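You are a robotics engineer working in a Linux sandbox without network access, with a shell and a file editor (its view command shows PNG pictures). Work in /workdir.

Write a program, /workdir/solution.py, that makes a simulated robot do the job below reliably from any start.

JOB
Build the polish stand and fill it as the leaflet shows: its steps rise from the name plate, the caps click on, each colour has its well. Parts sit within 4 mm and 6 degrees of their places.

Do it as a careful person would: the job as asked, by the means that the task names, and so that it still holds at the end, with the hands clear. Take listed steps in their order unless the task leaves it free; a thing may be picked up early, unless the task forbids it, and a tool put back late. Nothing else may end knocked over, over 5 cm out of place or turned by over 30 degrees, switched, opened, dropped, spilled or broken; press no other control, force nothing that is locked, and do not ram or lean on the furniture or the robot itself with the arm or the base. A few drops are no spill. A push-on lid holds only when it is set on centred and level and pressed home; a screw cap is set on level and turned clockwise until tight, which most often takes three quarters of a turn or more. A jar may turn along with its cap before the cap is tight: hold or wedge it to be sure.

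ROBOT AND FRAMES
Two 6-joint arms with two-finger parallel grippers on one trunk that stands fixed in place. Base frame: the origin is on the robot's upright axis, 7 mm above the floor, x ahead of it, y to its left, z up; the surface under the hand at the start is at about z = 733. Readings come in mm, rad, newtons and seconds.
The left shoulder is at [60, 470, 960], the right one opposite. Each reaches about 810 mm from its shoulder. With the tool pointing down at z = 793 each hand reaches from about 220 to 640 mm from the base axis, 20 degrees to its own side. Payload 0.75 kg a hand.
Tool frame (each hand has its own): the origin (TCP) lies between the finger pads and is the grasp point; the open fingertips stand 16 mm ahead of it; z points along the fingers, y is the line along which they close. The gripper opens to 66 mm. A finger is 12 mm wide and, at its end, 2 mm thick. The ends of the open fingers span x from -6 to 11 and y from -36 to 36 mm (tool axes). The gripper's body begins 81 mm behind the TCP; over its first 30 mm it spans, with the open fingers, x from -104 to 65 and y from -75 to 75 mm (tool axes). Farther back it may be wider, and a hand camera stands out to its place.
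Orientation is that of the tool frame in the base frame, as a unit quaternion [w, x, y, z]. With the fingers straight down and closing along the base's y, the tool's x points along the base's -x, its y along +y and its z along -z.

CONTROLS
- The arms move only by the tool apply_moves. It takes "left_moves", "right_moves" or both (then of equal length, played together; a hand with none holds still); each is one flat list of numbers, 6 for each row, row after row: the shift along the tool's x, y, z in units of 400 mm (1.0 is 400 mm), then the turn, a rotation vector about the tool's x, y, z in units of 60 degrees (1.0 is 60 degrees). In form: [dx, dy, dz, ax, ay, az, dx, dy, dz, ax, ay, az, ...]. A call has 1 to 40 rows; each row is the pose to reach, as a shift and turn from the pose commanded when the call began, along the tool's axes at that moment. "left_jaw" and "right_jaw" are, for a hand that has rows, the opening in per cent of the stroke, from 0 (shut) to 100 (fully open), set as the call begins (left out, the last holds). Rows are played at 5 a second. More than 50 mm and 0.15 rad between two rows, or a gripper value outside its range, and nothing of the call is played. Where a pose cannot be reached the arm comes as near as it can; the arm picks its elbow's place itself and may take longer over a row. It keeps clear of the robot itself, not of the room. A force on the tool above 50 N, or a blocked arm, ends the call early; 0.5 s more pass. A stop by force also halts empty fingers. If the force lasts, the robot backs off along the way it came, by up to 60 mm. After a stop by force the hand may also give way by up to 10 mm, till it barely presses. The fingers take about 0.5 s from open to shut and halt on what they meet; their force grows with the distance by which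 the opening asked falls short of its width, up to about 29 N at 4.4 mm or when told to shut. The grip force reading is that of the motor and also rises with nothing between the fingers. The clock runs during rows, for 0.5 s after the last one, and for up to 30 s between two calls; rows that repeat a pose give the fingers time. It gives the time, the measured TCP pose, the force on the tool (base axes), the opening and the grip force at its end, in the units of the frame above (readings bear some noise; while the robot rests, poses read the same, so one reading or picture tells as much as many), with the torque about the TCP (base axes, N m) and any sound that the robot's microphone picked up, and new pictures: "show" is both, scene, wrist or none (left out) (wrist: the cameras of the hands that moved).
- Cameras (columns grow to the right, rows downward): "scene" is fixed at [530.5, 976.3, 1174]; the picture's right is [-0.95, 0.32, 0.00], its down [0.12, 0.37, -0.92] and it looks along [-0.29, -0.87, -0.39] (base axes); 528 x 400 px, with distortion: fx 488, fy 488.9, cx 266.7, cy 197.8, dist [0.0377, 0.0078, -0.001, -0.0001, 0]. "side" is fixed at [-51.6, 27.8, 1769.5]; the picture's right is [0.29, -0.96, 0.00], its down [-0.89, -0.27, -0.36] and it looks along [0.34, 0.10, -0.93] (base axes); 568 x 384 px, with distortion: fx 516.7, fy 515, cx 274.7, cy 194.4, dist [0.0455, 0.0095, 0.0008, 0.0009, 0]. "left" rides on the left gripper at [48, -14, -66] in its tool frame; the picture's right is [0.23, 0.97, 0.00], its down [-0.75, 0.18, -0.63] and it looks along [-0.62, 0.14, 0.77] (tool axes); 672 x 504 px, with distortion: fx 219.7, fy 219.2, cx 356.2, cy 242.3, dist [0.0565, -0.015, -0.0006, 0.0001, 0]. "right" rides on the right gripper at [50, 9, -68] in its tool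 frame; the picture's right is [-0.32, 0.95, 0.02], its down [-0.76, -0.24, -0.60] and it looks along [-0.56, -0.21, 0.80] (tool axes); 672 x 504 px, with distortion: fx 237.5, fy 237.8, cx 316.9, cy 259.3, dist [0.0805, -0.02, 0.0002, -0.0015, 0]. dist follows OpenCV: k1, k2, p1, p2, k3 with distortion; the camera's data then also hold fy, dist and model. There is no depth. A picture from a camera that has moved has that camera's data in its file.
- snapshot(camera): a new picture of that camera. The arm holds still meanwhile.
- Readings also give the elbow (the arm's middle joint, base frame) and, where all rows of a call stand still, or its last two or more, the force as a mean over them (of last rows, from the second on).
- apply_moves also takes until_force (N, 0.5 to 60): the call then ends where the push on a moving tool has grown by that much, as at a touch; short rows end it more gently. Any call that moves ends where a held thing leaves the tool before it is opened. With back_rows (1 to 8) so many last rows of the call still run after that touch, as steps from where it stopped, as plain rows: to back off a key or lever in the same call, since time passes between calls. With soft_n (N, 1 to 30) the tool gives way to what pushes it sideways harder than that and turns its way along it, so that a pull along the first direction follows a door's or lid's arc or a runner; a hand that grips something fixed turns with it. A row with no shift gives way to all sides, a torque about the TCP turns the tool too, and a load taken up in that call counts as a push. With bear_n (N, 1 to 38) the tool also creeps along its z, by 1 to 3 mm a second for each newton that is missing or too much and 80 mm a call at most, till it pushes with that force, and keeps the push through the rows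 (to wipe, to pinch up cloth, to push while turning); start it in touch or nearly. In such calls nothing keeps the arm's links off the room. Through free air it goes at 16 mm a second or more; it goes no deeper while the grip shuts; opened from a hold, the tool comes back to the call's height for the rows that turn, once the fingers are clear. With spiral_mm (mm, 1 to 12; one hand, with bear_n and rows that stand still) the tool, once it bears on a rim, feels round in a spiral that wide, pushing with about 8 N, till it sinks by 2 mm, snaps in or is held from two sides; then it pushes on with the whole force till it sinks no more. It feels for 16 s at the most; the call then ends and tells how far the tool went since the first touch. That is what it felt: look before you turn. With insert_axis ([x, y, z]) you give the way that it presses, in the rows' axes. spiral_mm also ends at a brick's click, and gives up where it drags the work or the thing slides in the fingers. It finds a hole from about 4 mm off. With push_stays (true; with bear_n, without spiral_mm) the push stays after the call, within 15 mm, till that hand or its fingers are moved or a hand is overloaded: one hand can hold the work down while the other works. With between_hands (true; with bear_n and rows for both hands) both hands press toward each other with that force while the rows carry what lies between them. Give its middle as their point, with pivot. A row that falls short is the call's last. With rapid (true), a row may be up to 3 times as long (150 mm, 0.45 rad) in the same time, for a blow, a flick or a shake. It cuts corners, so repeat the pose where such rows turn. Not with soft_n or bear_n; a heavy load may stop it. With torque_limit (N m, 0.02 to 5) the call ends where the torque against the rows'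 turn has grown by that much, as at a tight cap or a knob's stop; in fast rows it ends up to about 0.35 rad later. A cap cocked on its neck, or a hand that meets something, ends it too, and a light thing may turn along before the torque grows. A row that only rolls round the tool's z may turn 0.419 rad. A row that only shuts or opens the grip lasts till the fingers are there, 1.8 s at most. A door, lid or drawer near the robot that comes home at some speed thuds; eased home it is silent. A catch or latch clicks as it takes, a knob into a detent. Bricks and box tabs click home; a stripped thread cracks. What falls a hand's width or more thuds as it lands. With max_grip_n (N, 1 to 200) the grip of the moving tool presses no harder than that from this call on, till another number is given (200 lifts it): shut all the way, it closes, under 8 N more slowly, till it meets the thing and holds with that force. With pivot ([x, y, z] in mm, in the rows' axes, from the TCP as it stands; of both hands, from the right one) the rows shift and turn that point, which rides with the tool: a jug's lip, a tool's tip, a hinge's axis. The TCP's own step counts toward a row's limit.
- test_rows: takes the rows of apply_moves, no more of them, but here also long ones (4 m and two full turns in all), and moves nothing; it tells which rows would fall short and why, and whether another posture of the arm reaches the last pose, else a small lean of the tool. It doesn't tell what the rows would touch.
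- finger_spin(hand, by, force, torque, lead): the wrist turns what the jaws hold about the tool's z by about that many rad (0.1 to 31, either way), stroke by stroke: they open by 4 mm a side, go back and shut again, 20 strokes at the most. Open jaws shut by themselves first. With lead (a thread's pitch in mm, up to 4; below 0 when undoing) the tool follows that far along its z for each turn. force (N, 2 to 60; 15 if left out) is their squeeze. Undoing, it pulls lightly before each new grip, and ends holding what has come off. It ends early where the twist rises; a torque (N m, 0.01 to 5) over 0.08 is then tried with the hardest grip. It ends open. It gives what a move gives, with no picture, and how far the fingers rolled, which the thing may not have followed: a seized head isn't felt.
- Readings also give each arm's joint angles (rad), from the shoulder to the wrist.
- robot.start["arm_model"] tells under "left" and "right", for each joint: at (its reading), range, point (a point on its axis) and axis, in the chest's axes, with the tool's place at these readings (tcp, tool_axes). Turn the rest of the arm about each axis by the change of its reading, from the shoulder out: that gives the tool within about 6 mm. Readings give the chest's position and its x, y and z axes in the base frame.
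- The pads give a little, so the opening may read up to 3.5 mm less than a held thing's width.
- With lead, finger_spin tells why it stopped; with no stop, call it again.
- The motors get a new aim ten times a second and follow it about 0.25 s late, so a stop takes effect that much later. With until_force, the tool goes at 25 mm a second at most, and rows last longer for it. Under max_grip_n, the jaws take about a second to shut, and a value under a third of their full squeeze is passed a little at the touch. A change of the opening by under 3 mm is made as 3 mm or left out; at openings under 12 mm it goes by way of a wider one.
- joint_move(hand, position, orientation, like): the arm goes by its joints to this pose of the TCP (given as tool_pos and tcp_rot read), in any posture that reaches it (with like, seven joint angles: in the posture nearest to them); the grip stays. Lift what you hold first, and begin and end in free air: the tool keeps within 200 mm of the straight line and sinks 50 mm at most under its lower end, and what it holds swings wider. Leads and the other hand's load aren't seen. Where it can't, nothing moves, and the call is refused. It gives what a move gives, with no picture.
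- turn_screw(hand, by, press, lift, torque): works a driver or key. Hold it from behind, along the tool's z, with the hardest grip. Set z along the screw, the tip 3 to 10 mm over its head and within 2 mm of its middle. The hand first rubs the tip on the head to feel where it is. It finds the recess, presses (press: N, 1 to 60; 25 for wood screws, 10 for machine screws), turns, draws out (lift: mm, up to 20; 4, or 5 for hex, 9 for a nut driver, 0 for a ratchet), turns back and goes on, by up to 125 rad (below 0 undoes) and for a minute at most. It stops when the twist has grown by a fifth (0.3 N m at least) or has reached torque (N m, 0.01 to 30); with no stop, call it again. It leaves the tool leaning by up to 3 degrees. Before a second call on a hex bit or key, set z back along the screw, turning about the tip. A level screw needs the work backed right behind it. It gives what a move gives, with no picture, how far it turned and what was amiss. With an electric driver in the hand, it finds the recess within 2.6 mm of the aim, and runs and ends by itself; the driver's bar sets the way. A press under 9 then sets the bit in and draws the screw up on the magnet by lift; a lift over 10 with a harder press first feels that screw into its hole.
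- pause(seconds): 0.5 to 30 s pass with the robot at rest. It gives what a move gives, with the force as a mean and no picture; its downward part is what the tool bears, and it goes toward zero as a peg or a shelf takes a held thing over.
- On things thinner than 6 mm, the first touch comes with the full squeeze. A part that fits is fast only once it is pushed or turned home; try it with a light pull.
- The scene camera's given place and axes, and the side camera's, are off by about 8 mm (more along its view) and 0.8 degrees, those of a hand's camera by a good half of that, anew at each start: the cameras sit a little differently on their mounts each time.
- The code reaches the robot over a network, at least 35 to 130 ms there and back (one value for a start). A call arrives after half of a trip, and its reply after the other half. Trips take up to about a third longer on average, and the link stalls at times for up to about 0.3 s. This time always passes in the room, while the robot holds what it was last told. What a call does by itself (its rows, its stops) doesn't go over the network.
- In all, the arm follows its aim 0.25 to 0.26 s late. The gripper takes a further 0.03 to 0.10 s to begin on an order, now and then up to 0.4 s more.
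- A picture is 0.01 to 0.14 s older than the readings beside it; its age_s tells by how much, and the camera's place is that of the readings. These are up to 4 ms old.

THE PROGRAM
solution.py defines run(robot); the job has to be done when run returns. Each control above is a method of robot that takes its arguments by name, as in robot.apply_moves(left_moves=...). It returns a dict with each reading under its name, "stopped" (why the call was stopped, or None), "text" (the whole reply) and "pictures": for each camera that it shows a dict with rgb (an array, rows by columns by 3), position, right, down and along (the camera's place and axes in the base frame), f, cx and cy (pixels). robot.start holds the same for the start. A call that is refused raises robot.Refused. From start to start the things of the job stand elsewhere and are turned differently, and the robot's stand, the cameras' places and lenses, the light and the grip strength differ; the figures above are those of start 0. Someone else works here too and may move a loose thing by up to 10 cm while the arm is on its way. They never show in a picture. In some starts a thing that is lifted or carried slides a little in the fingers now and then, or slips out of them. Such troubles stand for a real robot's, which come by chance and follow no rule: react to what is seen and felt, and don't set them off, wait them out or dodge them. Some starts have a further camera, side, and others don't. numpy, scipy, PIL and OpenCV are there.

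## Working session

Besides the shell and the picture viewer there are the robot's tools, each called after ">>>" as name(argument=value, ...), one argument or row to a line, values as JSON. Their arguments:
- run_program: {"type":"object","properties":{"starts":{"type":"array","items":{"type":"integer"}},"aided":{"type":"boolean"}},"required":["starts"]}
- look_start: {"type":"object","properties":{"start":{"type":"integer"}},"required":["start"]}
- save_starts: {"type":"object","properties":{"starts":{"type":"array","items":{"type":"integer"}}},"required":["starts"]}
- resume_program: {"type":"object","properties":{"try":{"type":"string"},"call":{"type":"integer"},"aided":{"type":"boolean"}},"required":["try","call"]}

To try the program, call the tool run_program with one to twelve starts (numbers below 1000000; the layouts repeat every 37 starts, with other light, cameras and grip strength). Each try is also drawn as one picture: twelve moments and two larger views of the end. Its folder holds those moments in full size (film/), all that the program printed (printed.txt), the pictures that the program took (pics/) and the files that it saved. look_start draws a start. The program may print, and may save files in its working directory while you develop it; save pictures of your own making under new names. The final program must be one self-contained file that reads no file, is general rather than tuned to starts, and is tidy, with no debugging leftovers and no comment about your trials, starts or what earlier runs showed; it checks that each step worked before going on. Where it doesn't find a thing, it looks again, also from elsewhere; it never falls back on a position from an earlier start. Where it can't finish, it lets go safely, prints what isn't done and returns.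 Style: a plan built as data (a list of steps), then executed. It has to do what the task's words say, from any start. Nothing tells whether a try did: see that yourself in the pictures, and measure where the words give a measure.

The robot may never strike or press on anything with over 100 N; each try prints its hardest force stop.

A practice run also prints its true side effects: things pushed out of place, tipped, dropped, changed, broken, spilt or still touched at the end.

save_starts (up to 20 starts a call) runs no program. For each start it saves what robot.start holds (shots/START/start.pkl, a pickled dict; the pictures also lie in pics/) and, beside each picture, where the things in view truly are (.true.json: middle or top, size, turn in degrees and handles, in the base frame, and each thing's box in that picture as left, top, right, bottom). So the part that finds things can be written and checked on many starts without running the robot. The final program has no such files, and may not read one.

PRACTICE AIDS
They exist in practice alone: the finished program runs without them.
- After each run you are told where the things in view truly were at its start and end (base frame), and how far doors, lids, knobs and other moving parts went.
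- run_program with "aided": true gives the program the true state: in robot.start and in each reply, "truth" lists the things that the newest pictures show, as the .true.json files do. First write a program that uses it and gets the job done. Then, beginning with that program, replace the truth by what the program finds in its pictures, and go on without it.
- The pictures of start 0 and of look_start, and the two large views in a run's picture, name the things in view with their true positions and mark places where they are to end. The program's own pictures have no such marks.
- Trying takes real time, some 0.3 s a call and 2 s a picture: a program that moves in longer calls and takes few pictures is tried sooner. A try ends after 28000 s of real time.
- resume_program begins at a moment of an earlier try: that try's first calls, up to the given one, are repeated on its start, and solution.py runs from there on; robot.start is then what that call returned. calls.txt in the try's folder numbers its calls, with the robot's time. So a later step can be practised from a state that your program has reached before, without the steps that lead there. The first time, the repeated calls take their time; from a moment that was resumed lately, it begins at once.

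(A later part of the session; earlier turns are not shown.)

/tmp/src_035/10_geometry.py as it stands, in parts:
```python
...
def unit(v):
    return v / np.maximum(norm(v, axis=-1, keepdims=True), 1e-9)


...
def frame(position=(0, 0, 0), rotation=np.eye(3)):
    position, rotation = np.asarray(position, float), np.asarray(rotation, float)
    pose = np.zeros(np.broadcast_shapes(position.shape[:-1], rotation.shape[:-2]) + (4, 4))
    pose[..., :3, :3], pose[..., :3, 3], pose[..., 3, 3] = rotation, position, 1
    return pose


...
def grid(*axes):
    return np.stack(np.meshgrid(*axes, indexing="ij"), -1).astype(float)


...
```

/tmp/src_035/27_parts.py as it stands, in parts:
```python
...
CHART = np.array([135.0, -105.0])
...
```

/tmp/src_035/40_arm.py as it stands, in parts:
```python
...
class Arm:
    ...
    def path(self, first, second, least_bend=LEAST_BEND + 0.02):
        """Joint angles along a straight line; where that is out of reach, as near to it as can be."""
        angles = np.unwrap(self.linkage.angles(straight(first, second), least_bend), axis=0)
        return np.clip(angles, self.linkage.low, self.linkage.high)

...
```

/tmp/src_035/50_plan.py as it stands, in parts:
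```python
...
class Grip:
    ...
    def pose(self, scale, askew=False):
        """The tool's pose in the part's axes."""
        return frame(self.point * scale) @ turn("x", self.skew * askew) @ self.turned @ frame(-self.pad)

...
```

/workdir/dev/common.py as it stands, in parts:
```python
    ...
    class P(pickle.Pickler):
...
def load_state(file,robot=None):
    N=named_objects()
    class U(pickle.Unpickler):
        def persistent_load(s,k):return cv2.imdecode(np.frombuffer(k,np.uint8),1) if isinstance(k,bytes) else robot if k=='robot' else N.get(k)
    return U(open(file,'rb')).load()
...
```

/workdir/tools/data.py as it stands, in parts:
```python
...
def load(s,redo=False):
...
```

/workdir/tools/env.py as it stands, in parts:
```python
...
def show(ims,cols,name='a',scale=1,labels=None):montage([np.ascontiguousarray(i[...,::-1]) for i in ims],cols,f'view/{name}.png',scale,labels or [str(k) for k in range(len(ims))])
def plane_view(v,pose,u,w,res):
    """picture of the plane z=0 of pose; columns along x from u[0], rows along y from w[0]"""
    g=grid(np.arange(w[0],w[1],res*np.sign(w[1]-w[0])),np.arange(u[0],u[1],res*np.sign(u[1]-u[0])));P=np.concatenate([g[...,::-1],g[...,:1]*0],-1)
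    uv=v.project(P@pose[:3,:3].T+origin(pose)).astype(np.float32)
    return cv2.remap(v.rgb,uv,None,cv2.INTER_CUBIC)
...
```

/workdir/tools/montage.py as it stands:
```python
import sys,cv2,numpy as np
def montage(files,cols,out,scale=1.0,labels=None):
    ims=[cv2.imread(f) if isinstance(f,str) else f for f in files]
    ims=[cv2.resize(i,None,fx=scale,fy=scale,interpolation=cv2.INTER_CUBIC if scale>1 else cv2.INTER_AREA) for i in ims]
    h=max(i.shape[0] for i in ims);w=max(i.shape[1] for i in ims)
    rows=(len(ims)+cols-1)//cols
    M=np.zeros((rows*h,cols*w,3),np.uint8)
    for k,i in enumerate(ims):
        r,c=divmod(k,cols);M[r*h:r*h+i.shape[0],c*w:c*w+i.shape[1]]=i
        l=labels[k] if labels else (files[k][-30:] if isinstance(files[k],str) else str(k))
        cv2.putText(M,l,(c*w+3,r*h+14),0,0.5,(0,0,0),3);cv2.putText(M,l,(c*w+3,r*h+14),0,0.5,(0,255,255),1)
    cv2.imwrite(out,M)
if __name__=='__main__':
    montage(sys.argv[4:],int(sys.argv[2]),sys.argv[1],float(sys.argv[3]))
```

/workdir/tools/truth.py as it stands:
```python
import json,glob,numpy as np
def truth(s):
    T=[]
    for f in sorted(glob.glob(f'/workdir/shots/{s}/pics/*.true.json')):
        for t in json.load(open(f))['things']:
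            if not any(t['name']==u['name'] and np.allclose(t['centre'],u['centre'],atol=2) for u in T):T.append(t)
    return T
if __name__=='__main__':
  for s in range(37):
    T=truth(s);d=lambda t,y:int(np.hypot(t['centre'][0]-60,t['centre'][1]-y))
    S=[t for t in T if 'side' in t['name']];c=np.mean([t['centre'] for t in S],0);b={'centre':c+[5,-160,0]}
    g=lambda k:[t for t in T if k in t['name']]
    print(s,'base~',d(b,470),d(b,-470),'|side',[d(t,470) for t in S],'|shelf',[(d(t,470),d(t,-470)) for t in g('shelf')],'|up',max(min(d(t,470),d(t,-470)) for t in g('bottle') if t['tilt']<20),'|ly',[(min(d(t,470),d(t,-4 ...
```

```bash
cd /workdir; ls runs/036_start1000 | head; ls runs/036_start1000/pics | wc -l; ls runs/036_start1000/pics | tail -6; ls runs/036_start1000/film; sed -n 1,3p runs/036_start1000/calls.txt | cut -c1-300; tail -3 runs/036_start1000/calls.txt | cut -c1-300; grep -c snap runs/036_start10*/calls.txt; cat runs/036_start1000/pics/$(ls runs/036_start1000/pics | grep json | tail -1) | head -c 900; cat tools/env.py | head -60
```

```text
calls.txt
film
film.png
pics
printed.txt
solution.py
454
565_left.json
565_left.png
566_left.json
566_left.png
569_right.json
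569_right.png
00_0s.png
01_39s.png
02_75s.png
03_129s.png
04_189s.png
05_273s.png
06_431s.png
07_598s.png
08_785s.png
09_925s.png
10_1080s.png
11_1209s.png
1 0.8 s joint_move
2 1.9 s apply_moves
3 4.3 s apply_moves
511 1201.0 s apply_moves
512 1204.7 s apply_moves
513 1209.4 s apply_moves
runs/036_start1000/calls.txt:0
runs/036_start1001/calls.txt:0
runs/036_start1002/calls.txt:0
runs/036_start1003/calls.txt:0
runs/036_start1004/calls.txt:0
runs/036_start1005/calls.txt:0
runs/036_start1006/calls.txt:0
runs/036_start1007/calls.txt:0
runs/036_start1008/calls.txt:0
runs/036_start1009/calls.txt:0
runs/036_start1010/calls.txt:0
runs/036_start1011/calls.txt:0
{"position": [465.6, -82.1, 934.7], "right": [-0.9601, 0.1144, 0.2553], "down": [0.2662, 0.0934, 0.9594], "along": [0.0858, 0.9891, -0.1201], "f": 266.0, "cx": 342.7, "cy": 258.7, "fy": 266.0, "dist": [0.0508, -0.0248, 0.0013, -0.0001, 0], "model": "radial", "age_s": 0.028}"""from env import * : all of src in one namespace + replay helpers"""
import os;os.environ['OMP_NUM_THREADS']=os.environ['OPENBLAS_NUM_THREADS']='1'
import glob,pickle,sys,time,json
os.chdir('/workdir')
for _f in sorted(glob.glob('src/*.py')):exec(compile(open(_f).read(),_f,'exec'))
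from montage import montage
from truth import truth
cv2.setNumThreads(1)
np.set_printoptions(precision=2,suppress=True,linewidth=200)
class Pic(dict):
    def __missing__(s,k):
        if k=='rgb':return cv2.imread(s['file'])[...,::-1]
        raise KeyError(k)
def calls(run):
    d=run if os.path.isdir(run) else 'runs/'+run;f=open(d+'/calls.pkl','rb');C=[]
    while 1:
        try:C.append(pickle.load(f))
        except Exception:break
    files={c:sorted(glob.glob(f'{d}/pics/*_{c}.png'),key=lambda x:int(os.path.basename(x).split('_')[0])) for c in('left','right','scene','side')}
    for _,_,r in C:
        for c in r['pictures']:r['pictures'][c]=Pic(r['pictures'][c],file=files[c].pop(0) if files[c] else None)
    return C
class Fake:
    Refused=KeyError
    def __init__(s,C):s.start=C[0][2]
def views_of(run,upto=None):
    C=calls(run)[:upto];R=Fake(C);A=[Arm(R,n) for n in('left','right')];V=[]
    for i,(_,kw,r) in enumerate(C):
        for a in A:
            if i and a.name in r['pictures']:a.note(r);a.view.call=i;a.view.reply=r;V.append(a.view)
    return A,V,C
def save(im,name='a'):cv2.imwrite(f'view/{name}.png',im[...,::-1])
def show(ims,cols,name='a',scale=1,labels=None):montage([np.ascontiguousarray(i[...,::-1]) for i in ims],cols,f'view/{name}.png',scale,labels or [str(k) for k in range(len(ims))])
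def plane_view(v,pose,u,w,res):
    """picture of the plane z=0 of pose; columns along x from u[0], rows along y from w[0]"""
    g=grid(np.arange(w[0],w[1],res*np.sign(w[1]-w[0])),np.arange(u[0],u[1],res*np.sign(u[1]-u[0])));P=np.concatenate([g[...,::-1],g[...,:1]*0],-1)
    uv=v.project(P@pose[:3,:3].T+origin(pose)).astype(np.float32)
    return cv2.remap(v.rgb,uv,None,cv2.INTER_CUBIC)
def ruled(v,pose,u,w,res,step=10,gamma=1):
    im=(255*(plane_view(v,pose,u,w,res)/255.)**gamma).astype(np.uint8);o=im.copy()
    for k,r in enumerate((u,w)):
        for t in np.arange(np.ceil(min(r)/step)*step,max(r),step):
            p=int(round(abs(t-r[0])/res));cv2.line(o,(p,0)[::1-2*k],(p,3000)[::1-2*k],(0,255,255) if t else (255,0,0))
    im=cv2.addWeighted(im,.75,o,.25,0)
    for k,r in enumerate((u,w)):
        for t in np.arange(np.ceil(min(r)/step)*step,max(r),step):
            p=int(round(abs(t-r[0])/res))
            if step/res>34 or round(t/step)%2==0:cv2.putText(im,'%g'%t,(p-10,im.shape[0]-4) if k==0 else (2,p+4),0,.38,(0,0,255) if im.mean()>130 else (255,255,0))
    return im
def axes(p,u,w):return frame(p,np.array([u,w,np.cross(u,w)],float).T)
def overlay(v,parts,centre=None,radius=None,size=300,others=()):
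    """crop round a point with the outlines drawn"""
    parts=parts if isinstance(parts,(list,tuple)) else [parts]
    if centre is False:c=np.array([336,252]);r=336
    else:
        centre=parts[0].middle if centre is None else np.array(centre,float);radius=radius or parts[0].kind.extent*1.15+4
        c=v.project(centre);r=np.clip(radius*v.focal[0]/max(20,(centre-v.eye)@v.pose[:3,2]),8,336)
    k=size/2/r;M=np.array([[-k,0,size/2+k*c[0]],[0,-k,size/2+k*c[1]]]);im=cv2.warpAffine(v.rgb,M,(size,size),flags=cv2.INTER_CUBIC)
    for n,p in enumerate(parts):
        for q in v.project(p.point(outline(p,v,others)[0]))@M[:,:2].T+M[:,2]:cv2.circle(im,(q*8).astype(int),8,[(0,255,0),(255,0,0),(0,120,255)][n%3 if len(parts)<4 else 0],-1,cv2.LINE_AA,3)
```

View /workdir/runs/036_start1001/film.png

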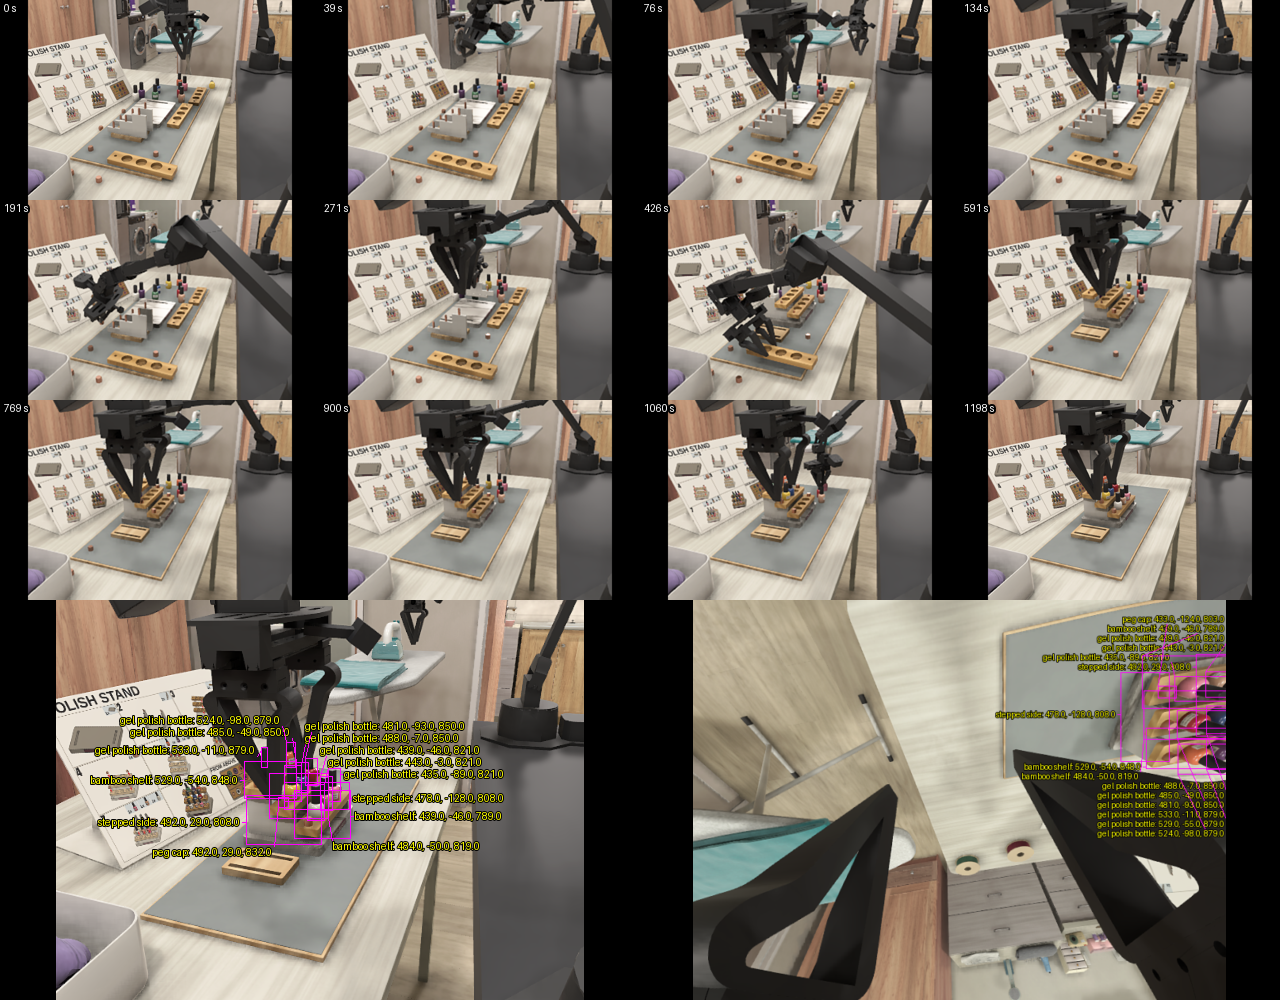

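```bash
cd /workdir && cat > tools/final_colours.py <<'E'
"""chart beside the finished stand for runs of the final build (pictures only)"""
from env import *
d=sorted(glob.glob('runs/035_start561/state_[0-9]*'),key=os.path.getmtime)[-1];w=load_state(d);S=w.scene
ref=plane_view(w.chart_view[0],S.leaflet.pose@frame(np.r_[CHART,0]),(-182,62),(150,-50),.5)
sift=cv2.SIFT_create(contrastThreshold=.02);g=lambda i:cv2.cvtColor(i,cv2.COLOR_RGB2GRAY)
k0,d0=sift.detectAndCompute(g(ref),None);bf=cv2.BFMatcher()
ims=[];lab=[]
for d in sorted(glob.glob(f'runs/{sys.argv[1]}*')):
    F=sorted([f for f in glob.glob(d+'/pics/*.json') if 'left' in f or 'right' in f],key=lambda x:int(os.path.basename(x).split('_')[0]))
    J=[json.load(open(f)) for f in F];rd=lambda f:np.ascontiguousarray(cv2.imread(f[:-4]+'png')[...,::-1])
    best=(0,None)
    for f,j in list(zip(F,J))[36:260]:
        if j['along'][0]<.6:continue
        im=rd(f);k,dd=sift.detectAndCompute(g(im),None)
        if dd is None or len(k)<10:continue
        m=[a for a,b in bf.knnMatch(dd,d0,2) if a.distance<.75*b.distance]
        if len(m)<12:continue
        H,inl=cv2.findHomography(np.float32([k[a.queryIdx].pt for a in m]),np.float32([k0[a.trainIdx].pt for a in m]),cv2.RANSAC,4)
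        if H is not None and inl.sum()>best[0]:best=(inl.sum(),cv2.warpPerspective(im,H,ref.shape[1::-1],flags=cv2.INTER_CUBIC)[200:400,240:488])
    # the point that the last views look at
    L=list(zip(F,J))[-6:]
    c=np.array(json.load(open(sys.argv[2]))[d.split('start')[1]],float)
    f,j=min(L,key=lambda fj:unit(np.array(fj[1]['position'])-c)[0])
    eye=np.array(j['position']);n=unit(eye-c);u=unit(np.cross(Z,n));v=np.cross(n,u)
    G=grid(np.arange(110,-110,-1.1),np.arange(-136,136.5,1.1));P=c+G[...,1:]*u+G[...,:1]*v-eye
    loc=P@np.array([j['right'],j['down'],j['along']]).T
    uv=cv2.projectPoints(loc.reshape(-1,3),np.zeros(3),np.zeros(3),np.array([[j['f'],0,j['cx']],[0,j['fy'],j['cy']],[0,0,1]]),np.array(j['dist'],float))[0].reshape(*loc.shape[:2],2).astype(np.float32)
    b=cv2.remap(rd(f),uv,None,cv2.INTER_CUBIC)
    a=best[1] if best[1] is not None else np.zeros((200,248,3),np.uint8)
    ims.append(np.hstack([a,b[:200,:248]]));lab.append(d[5:])
show(ims,3,labels=lab)
E
cat > /tmp/c036.json <<'E'
{"1000":[478,110,825],"1001":[484,-50,825],"1002":[417,41,829],"1003":[475,-79,824],"1004":[419,240,827],"1005":[417,165,813],"1006":[534,128,827],"1007":[514,-24,818],"1008":[464,53,815],"1009":[497,9,824],"1010":[446,93,817],"1011":[500,78,833]}
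E
./py tools/final_colours.py 036 /tmp/c036.json 2>&1 | tail; cat tools/truth.py | head -30; cat runs/036_start1001/printed.txt | cut -c1-150
```

```text
import json,glob,numpy as np
def truth(s):
    T=[]
    for f in sorted(glob.glob(f'/workdir/shots/{s}/pics/*.true.json')):
        for t in json.load(open(f))['things']:
            if not any(t['name']==u['name'] and np.allclose(t['centre'],u['centre'],atol=2) for u in T):T.append(t)
    return T
if __name__=='__main__':
  for s in range(37):
    T=truth(s);d=lambda t,y:int(np.hypot(t['centre'][0]-60,t['centre'][1]-y))
    S=[t for t in T if 'side' in t['name']];c=np.mean([t['centre'] for t in S],0);b={'centre':c+[5,-160,0]}
    g=lambda k:[t for t in T if k in t['name']]
    print(s,'base~',d(b,470),d(b,-470),'|side',[d(t,470) for t in S],'|shelf',[(d(t,470),d(t,-470)) for t in g('shelf')],'|up',max(min(d(t,470),d(t,-470)) for t in g('bottle') if t['tilt']<20),'|ly',[(min(d(t,470),d(t,-470)),t['tilt']) for t in g('bottle') if t['tilt']>=20],'|cap',[(d(t,470),t['tilt']) for t in g('cap')])
click on the left cap of the middle shelf: the left arm stopped in row 4 (left hand): the force on the tool passed its limit at 50 N (the readings are
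click on the left cap of the middle shelf: the right arm stopped in row 4 (right hand): the force on the tool passed its limit at 50 N (the readings a
click on the left cap of the middle shelf: the left arm stopped in row 4 (left hand): the force on the tool passed its limit at 50 N (the readings are
click on the left cap of the top shelf: the left arm stopped in row 3 (left hand): the force on the tool passed its limit at 50 N (the readings are fr
```

View /workdir/view/a.png

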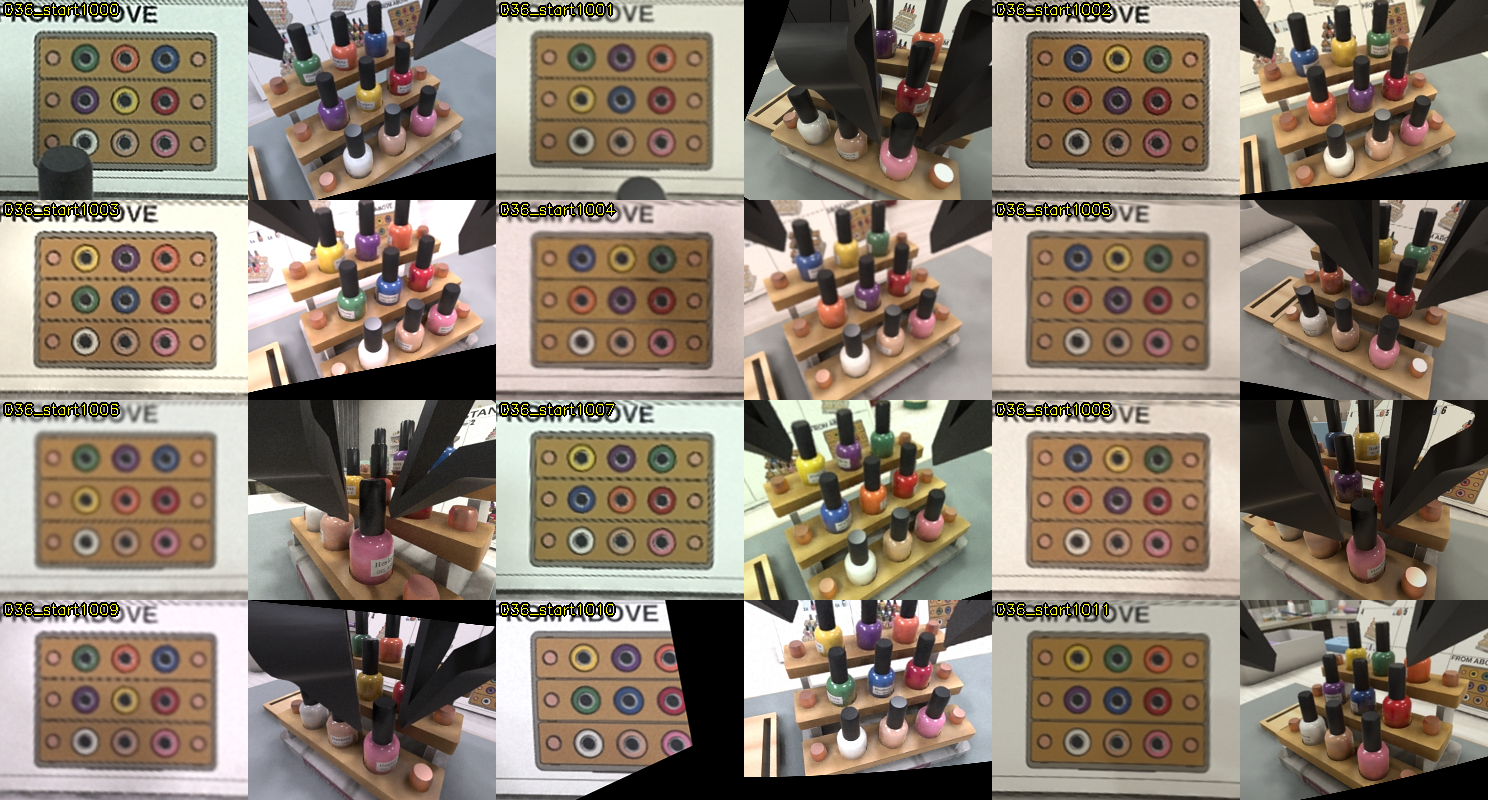

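```bash
cd /workdir && sed -i 's/L=list(zip(F,J))\[-6:\]/L=list(zip(F,J))[-6:];c=np.array(json.load(open(sys.argv[2]))[d.split("start")[1]],float);L=[x for x in L if norm(x[1]["position"]-c)>185] or L/' tools/final_colours.py && sed -i "s/for d in sorted(glob.glob(f'runs\/{sys.argv\[1\]}\*')):/for d in sorted(glob.glob(f'runs\/{sys.argv[1]}*')):/" tools/final_colours.py && ./py - <<'E'
from env import *
ims=[];lab=[]
for s in (1001,1005,1006,1008,1009):
    d=f'runs/036_start{s}'
    F=sorted([f for f in glob.glob(d+'/pics/*.json') if 'left' in f or 'right' in f],key=lambda x:int(os.path.basename(x).split('_')[0]))[-5:]
    c=np.array(json.load(open('/tmp/c036.json'))[str(s)],float)
    for f in F:
        j=json.load(open(f));eye=np.array(j['position']);n=unit(eye-c);u=unit(np.cross(Z,n));v=np.cross(n,u)
        G=grid(np.arange(110,-110,-1.),np.arange(-140,140,1.));P=c+G[...,1:]*u+G[...,:1]*v-eye
        loc=P@np.array([j['right'],j['down'],j['along']]).T
        uv=cv2.projectPoints(loc.reshape(-1,3),np.zeros(3),np.zeros(3),np.array([[j['f'],0,j['cx']],[0,j['fy'],j['cy']],[0,0,1]]),np.array(j['dist'],float))[0].reshape(*loc.shape[:2],2).astype(np.float32)
        ims.append(cv2.remap(np.ascontiguousarray(cv2.imread(f[:-4]+'png')[...,::-1]),uv,None,cv2.INTER_CUBIC));lab.append(str(s))
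show(ims,5,labels=lab)
E
```

```text
(no output)
```

View /workdir/view/a.png

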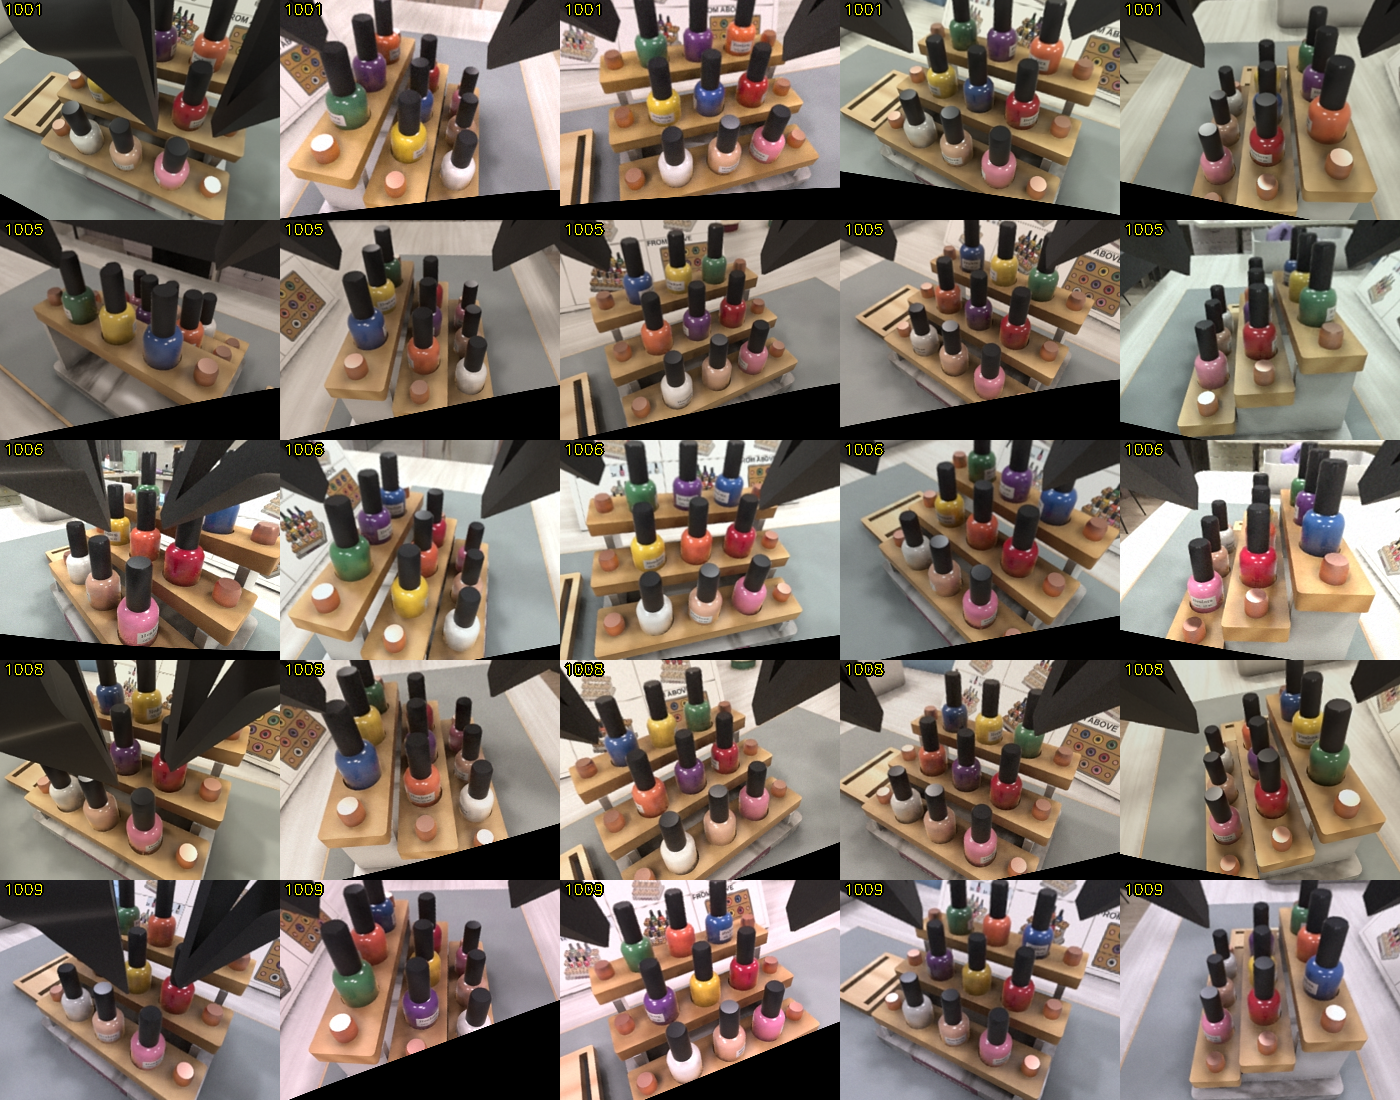

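```bash
cd /workdir && python - <<'E'
import numpy as np
# true end places from the run's report: 2 sides, 3 shelves, 9 bottles, 2 caps; then turns of sides and shelves
D={
1000:("468 186 809 489 35 809|435 105 791 478 110 819 522 117 848|430 146 821 435 106 821 440 63 821 473 152 850 478 110 850 483 67 850 517 159 879 521 118 879 528 76 879|489 35 833 445 29 804",[-82,-82,97,-82,98]),
1001:("492 29 808 478 -128 808|529 -54 848 484 -50 819 439 -46 789|443 -3 821 439 -46 821 435 -89 821 488 -7 850 485 -49 850 481 -93 850 533 -11 879 529 -55 879 524 -98 879|492 29 832 433 -124 803",[-95,-95,-95,85,85]),
1002:("415 117 813 421 -36 813|417 41 823 373 38 795 461 42 852|372 81 825 373 38 825 374 -4 825 416 82 854 417 40 854 419 -1 854 460 84 883 462 42 883 464 0 883|459 119 865 465 -34 865",[-88]*5),
1003:("483 -156 808 469 -2 808|519 -75 847 431 -83 790 475 -79 818|427 -41 820 432 -83 820 436 -126 820 471 -38 849 475 -80 849 479 -122 849 515 -34 878 519 -75 878 523 -117 878|439 -160 803 483 -156 832",[-85,-85,-85,95,95]),
1004:("416 313 810 423 165 810|462 242 848 376 238 793 419 240 821|375 278 822 377 238 822 378 197 822 417 280 850 420 240 850 422 200 850 460 282 878 463 242 878 464 202 878|416 313 833 373 311 806",[-87,-87,93,93,93]),
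1005:("419 239 797 417 91 797|417 165 807 375 166 779 460 165 835|376 206 809 375 166 809 374 125 809 418 206 837 417 166 837 416 125 837 461 206 865 460 165 865 460 124 865|459 90 848 376 240 792",[-91,-91,-91,89,89]),
1006:("525 49 810 543 207 810|489 134 791 534 128 821 579 123 850|493 178 823 488 135 823 485 91 823 538 172 852 534 128 852 529 84 852 583 167 882 578 123 882 574 80 882|480 55 805 525 49 834",[-97,-97,84,84,83]),
1007:("505 53 801 523 -101 801|514 -24 812 469 -29 782 558 -19 841|465 14 814 470 -29 814 475 -72 814 509 18 843 515 -24 843 519 -67 843 553 24 872 559 -18 872 563 -61 872|523 -101 825 505 53 825",[-84,-84,97,97,97]),
1008:("465 -24 798 462 130 798|419 52 780 464 53 809 508 54 838|419 96 811 419 53 811 421 11 811 464 94 840 464 53 840 465 11 840 506 95 869 508 54 869 509 12 869|506 131 851 421 -25 794",[-89,-89,-89,91,-89]),
1009:("490 -65 807 504 84 807|454 14 790 540 6 846 497 9 818|458 55 820 454 13 820 450 -28 820 501 51 848 496 9 848 492 -32 848 544 48 876 540 7 876 536 -34 876|547 80 859 504 84 831",[-95,-95,-95,85,85]),
1010:("448 170 801 446 18 801|446 93 811 403 95 783 490 93 840|403 137 813 403 95 813 402 54 813 447 136 842 447 94 842 446 53 842 490 136 870 490 94 870 490 52 870|492 169 853 489 18 853",[-91,-91,-91,-91,89]),
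1011:("496 2 816 505 155 816|457 81 799 500 78 827 544 76 856|460 123 829 458 82 829 455 40 829 502 121 858 500 78 858 498 37 858 547 118 886 545 77 886 542 35 886|540 0 869 461 157 812",[-93,-93,-93,87,87])}
for s,(t,a) in D.items():
    S,H,B,C=[np.array(x.split(),float).reshape(-1,3) for x in t.split('|')]
    S=S[np.argsort(S[:,1])];y=S[1]-S[0];k=np.linalg.norm(y)/153;y/=np.linalg.norm(y);R=np.array([np.cross(y,[0,0,1]),y,[0,0,1]]);o=S.mean(0)
    sh=np.array([((i-1)*44,0,z+6.5-54) for i,z in enumerate((30,58.5,87))])
    N=[sh,np.array([p+(0,j*42,-6.5+4+33.5) for p in sh for j in(-1,0,1)]),np.array([p+(0,j*76.5,6.5+6.2) for p in sh for j in(-1,1)])]
    e=[np.linalg.norm(((P-o)@R.T)[:,None]-n*k,axis=2).min(1).max() for P,n in zip((H,B,C),N)]
    print(s,'worst mm shelf/bottle/cap',np.round(e,1),'spread of turns',np.ptp(np.array(a)%180))
E
cmp solution.py runs/036_start1000/solution.py && echo same
```

```text
1000 worst mm shelf/bottle/cap [1.2 2.6 0.6] spread of turns 1
1001 worst mm shelf/bottle/cap [1.4 3.1 0.4] spread of turns 0
1002 worst mm shelf/bottle/cap [1.5 2.4 0.4] spread of turns 0
1003 worst mm shelf/bottle/cap [1.6 2.3 0.3] spread of turns 0
1004 worst mm shelf/bottle/cap [1.4 1.9 0.8] spread of turns 0
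1005 worst mm shelf/bottle/cap [1.2 1.7 0.9] spread of turns 0
1006 worst mm shelf/bottle/cap [1.2 2.2 0.9] spread of turns 1
1007 worst mm shelf/bottle/cap [1.5 1.2 0. ] spread of turns 1
1008 worst mm shelf/bottle/cap [0.5 1.9 0.9] spread of turns 0
1009 worst mm shelf/bottle/cap [0.7 1.7 1. ] spread of turns 0
1010 worst mm shelf/bottle/cap [1.7 2.  0.9] spread of turns 0
1011 worst mm shelf/bottle/cap [0.7 1.8 1. ] spread of turns 0
same
```

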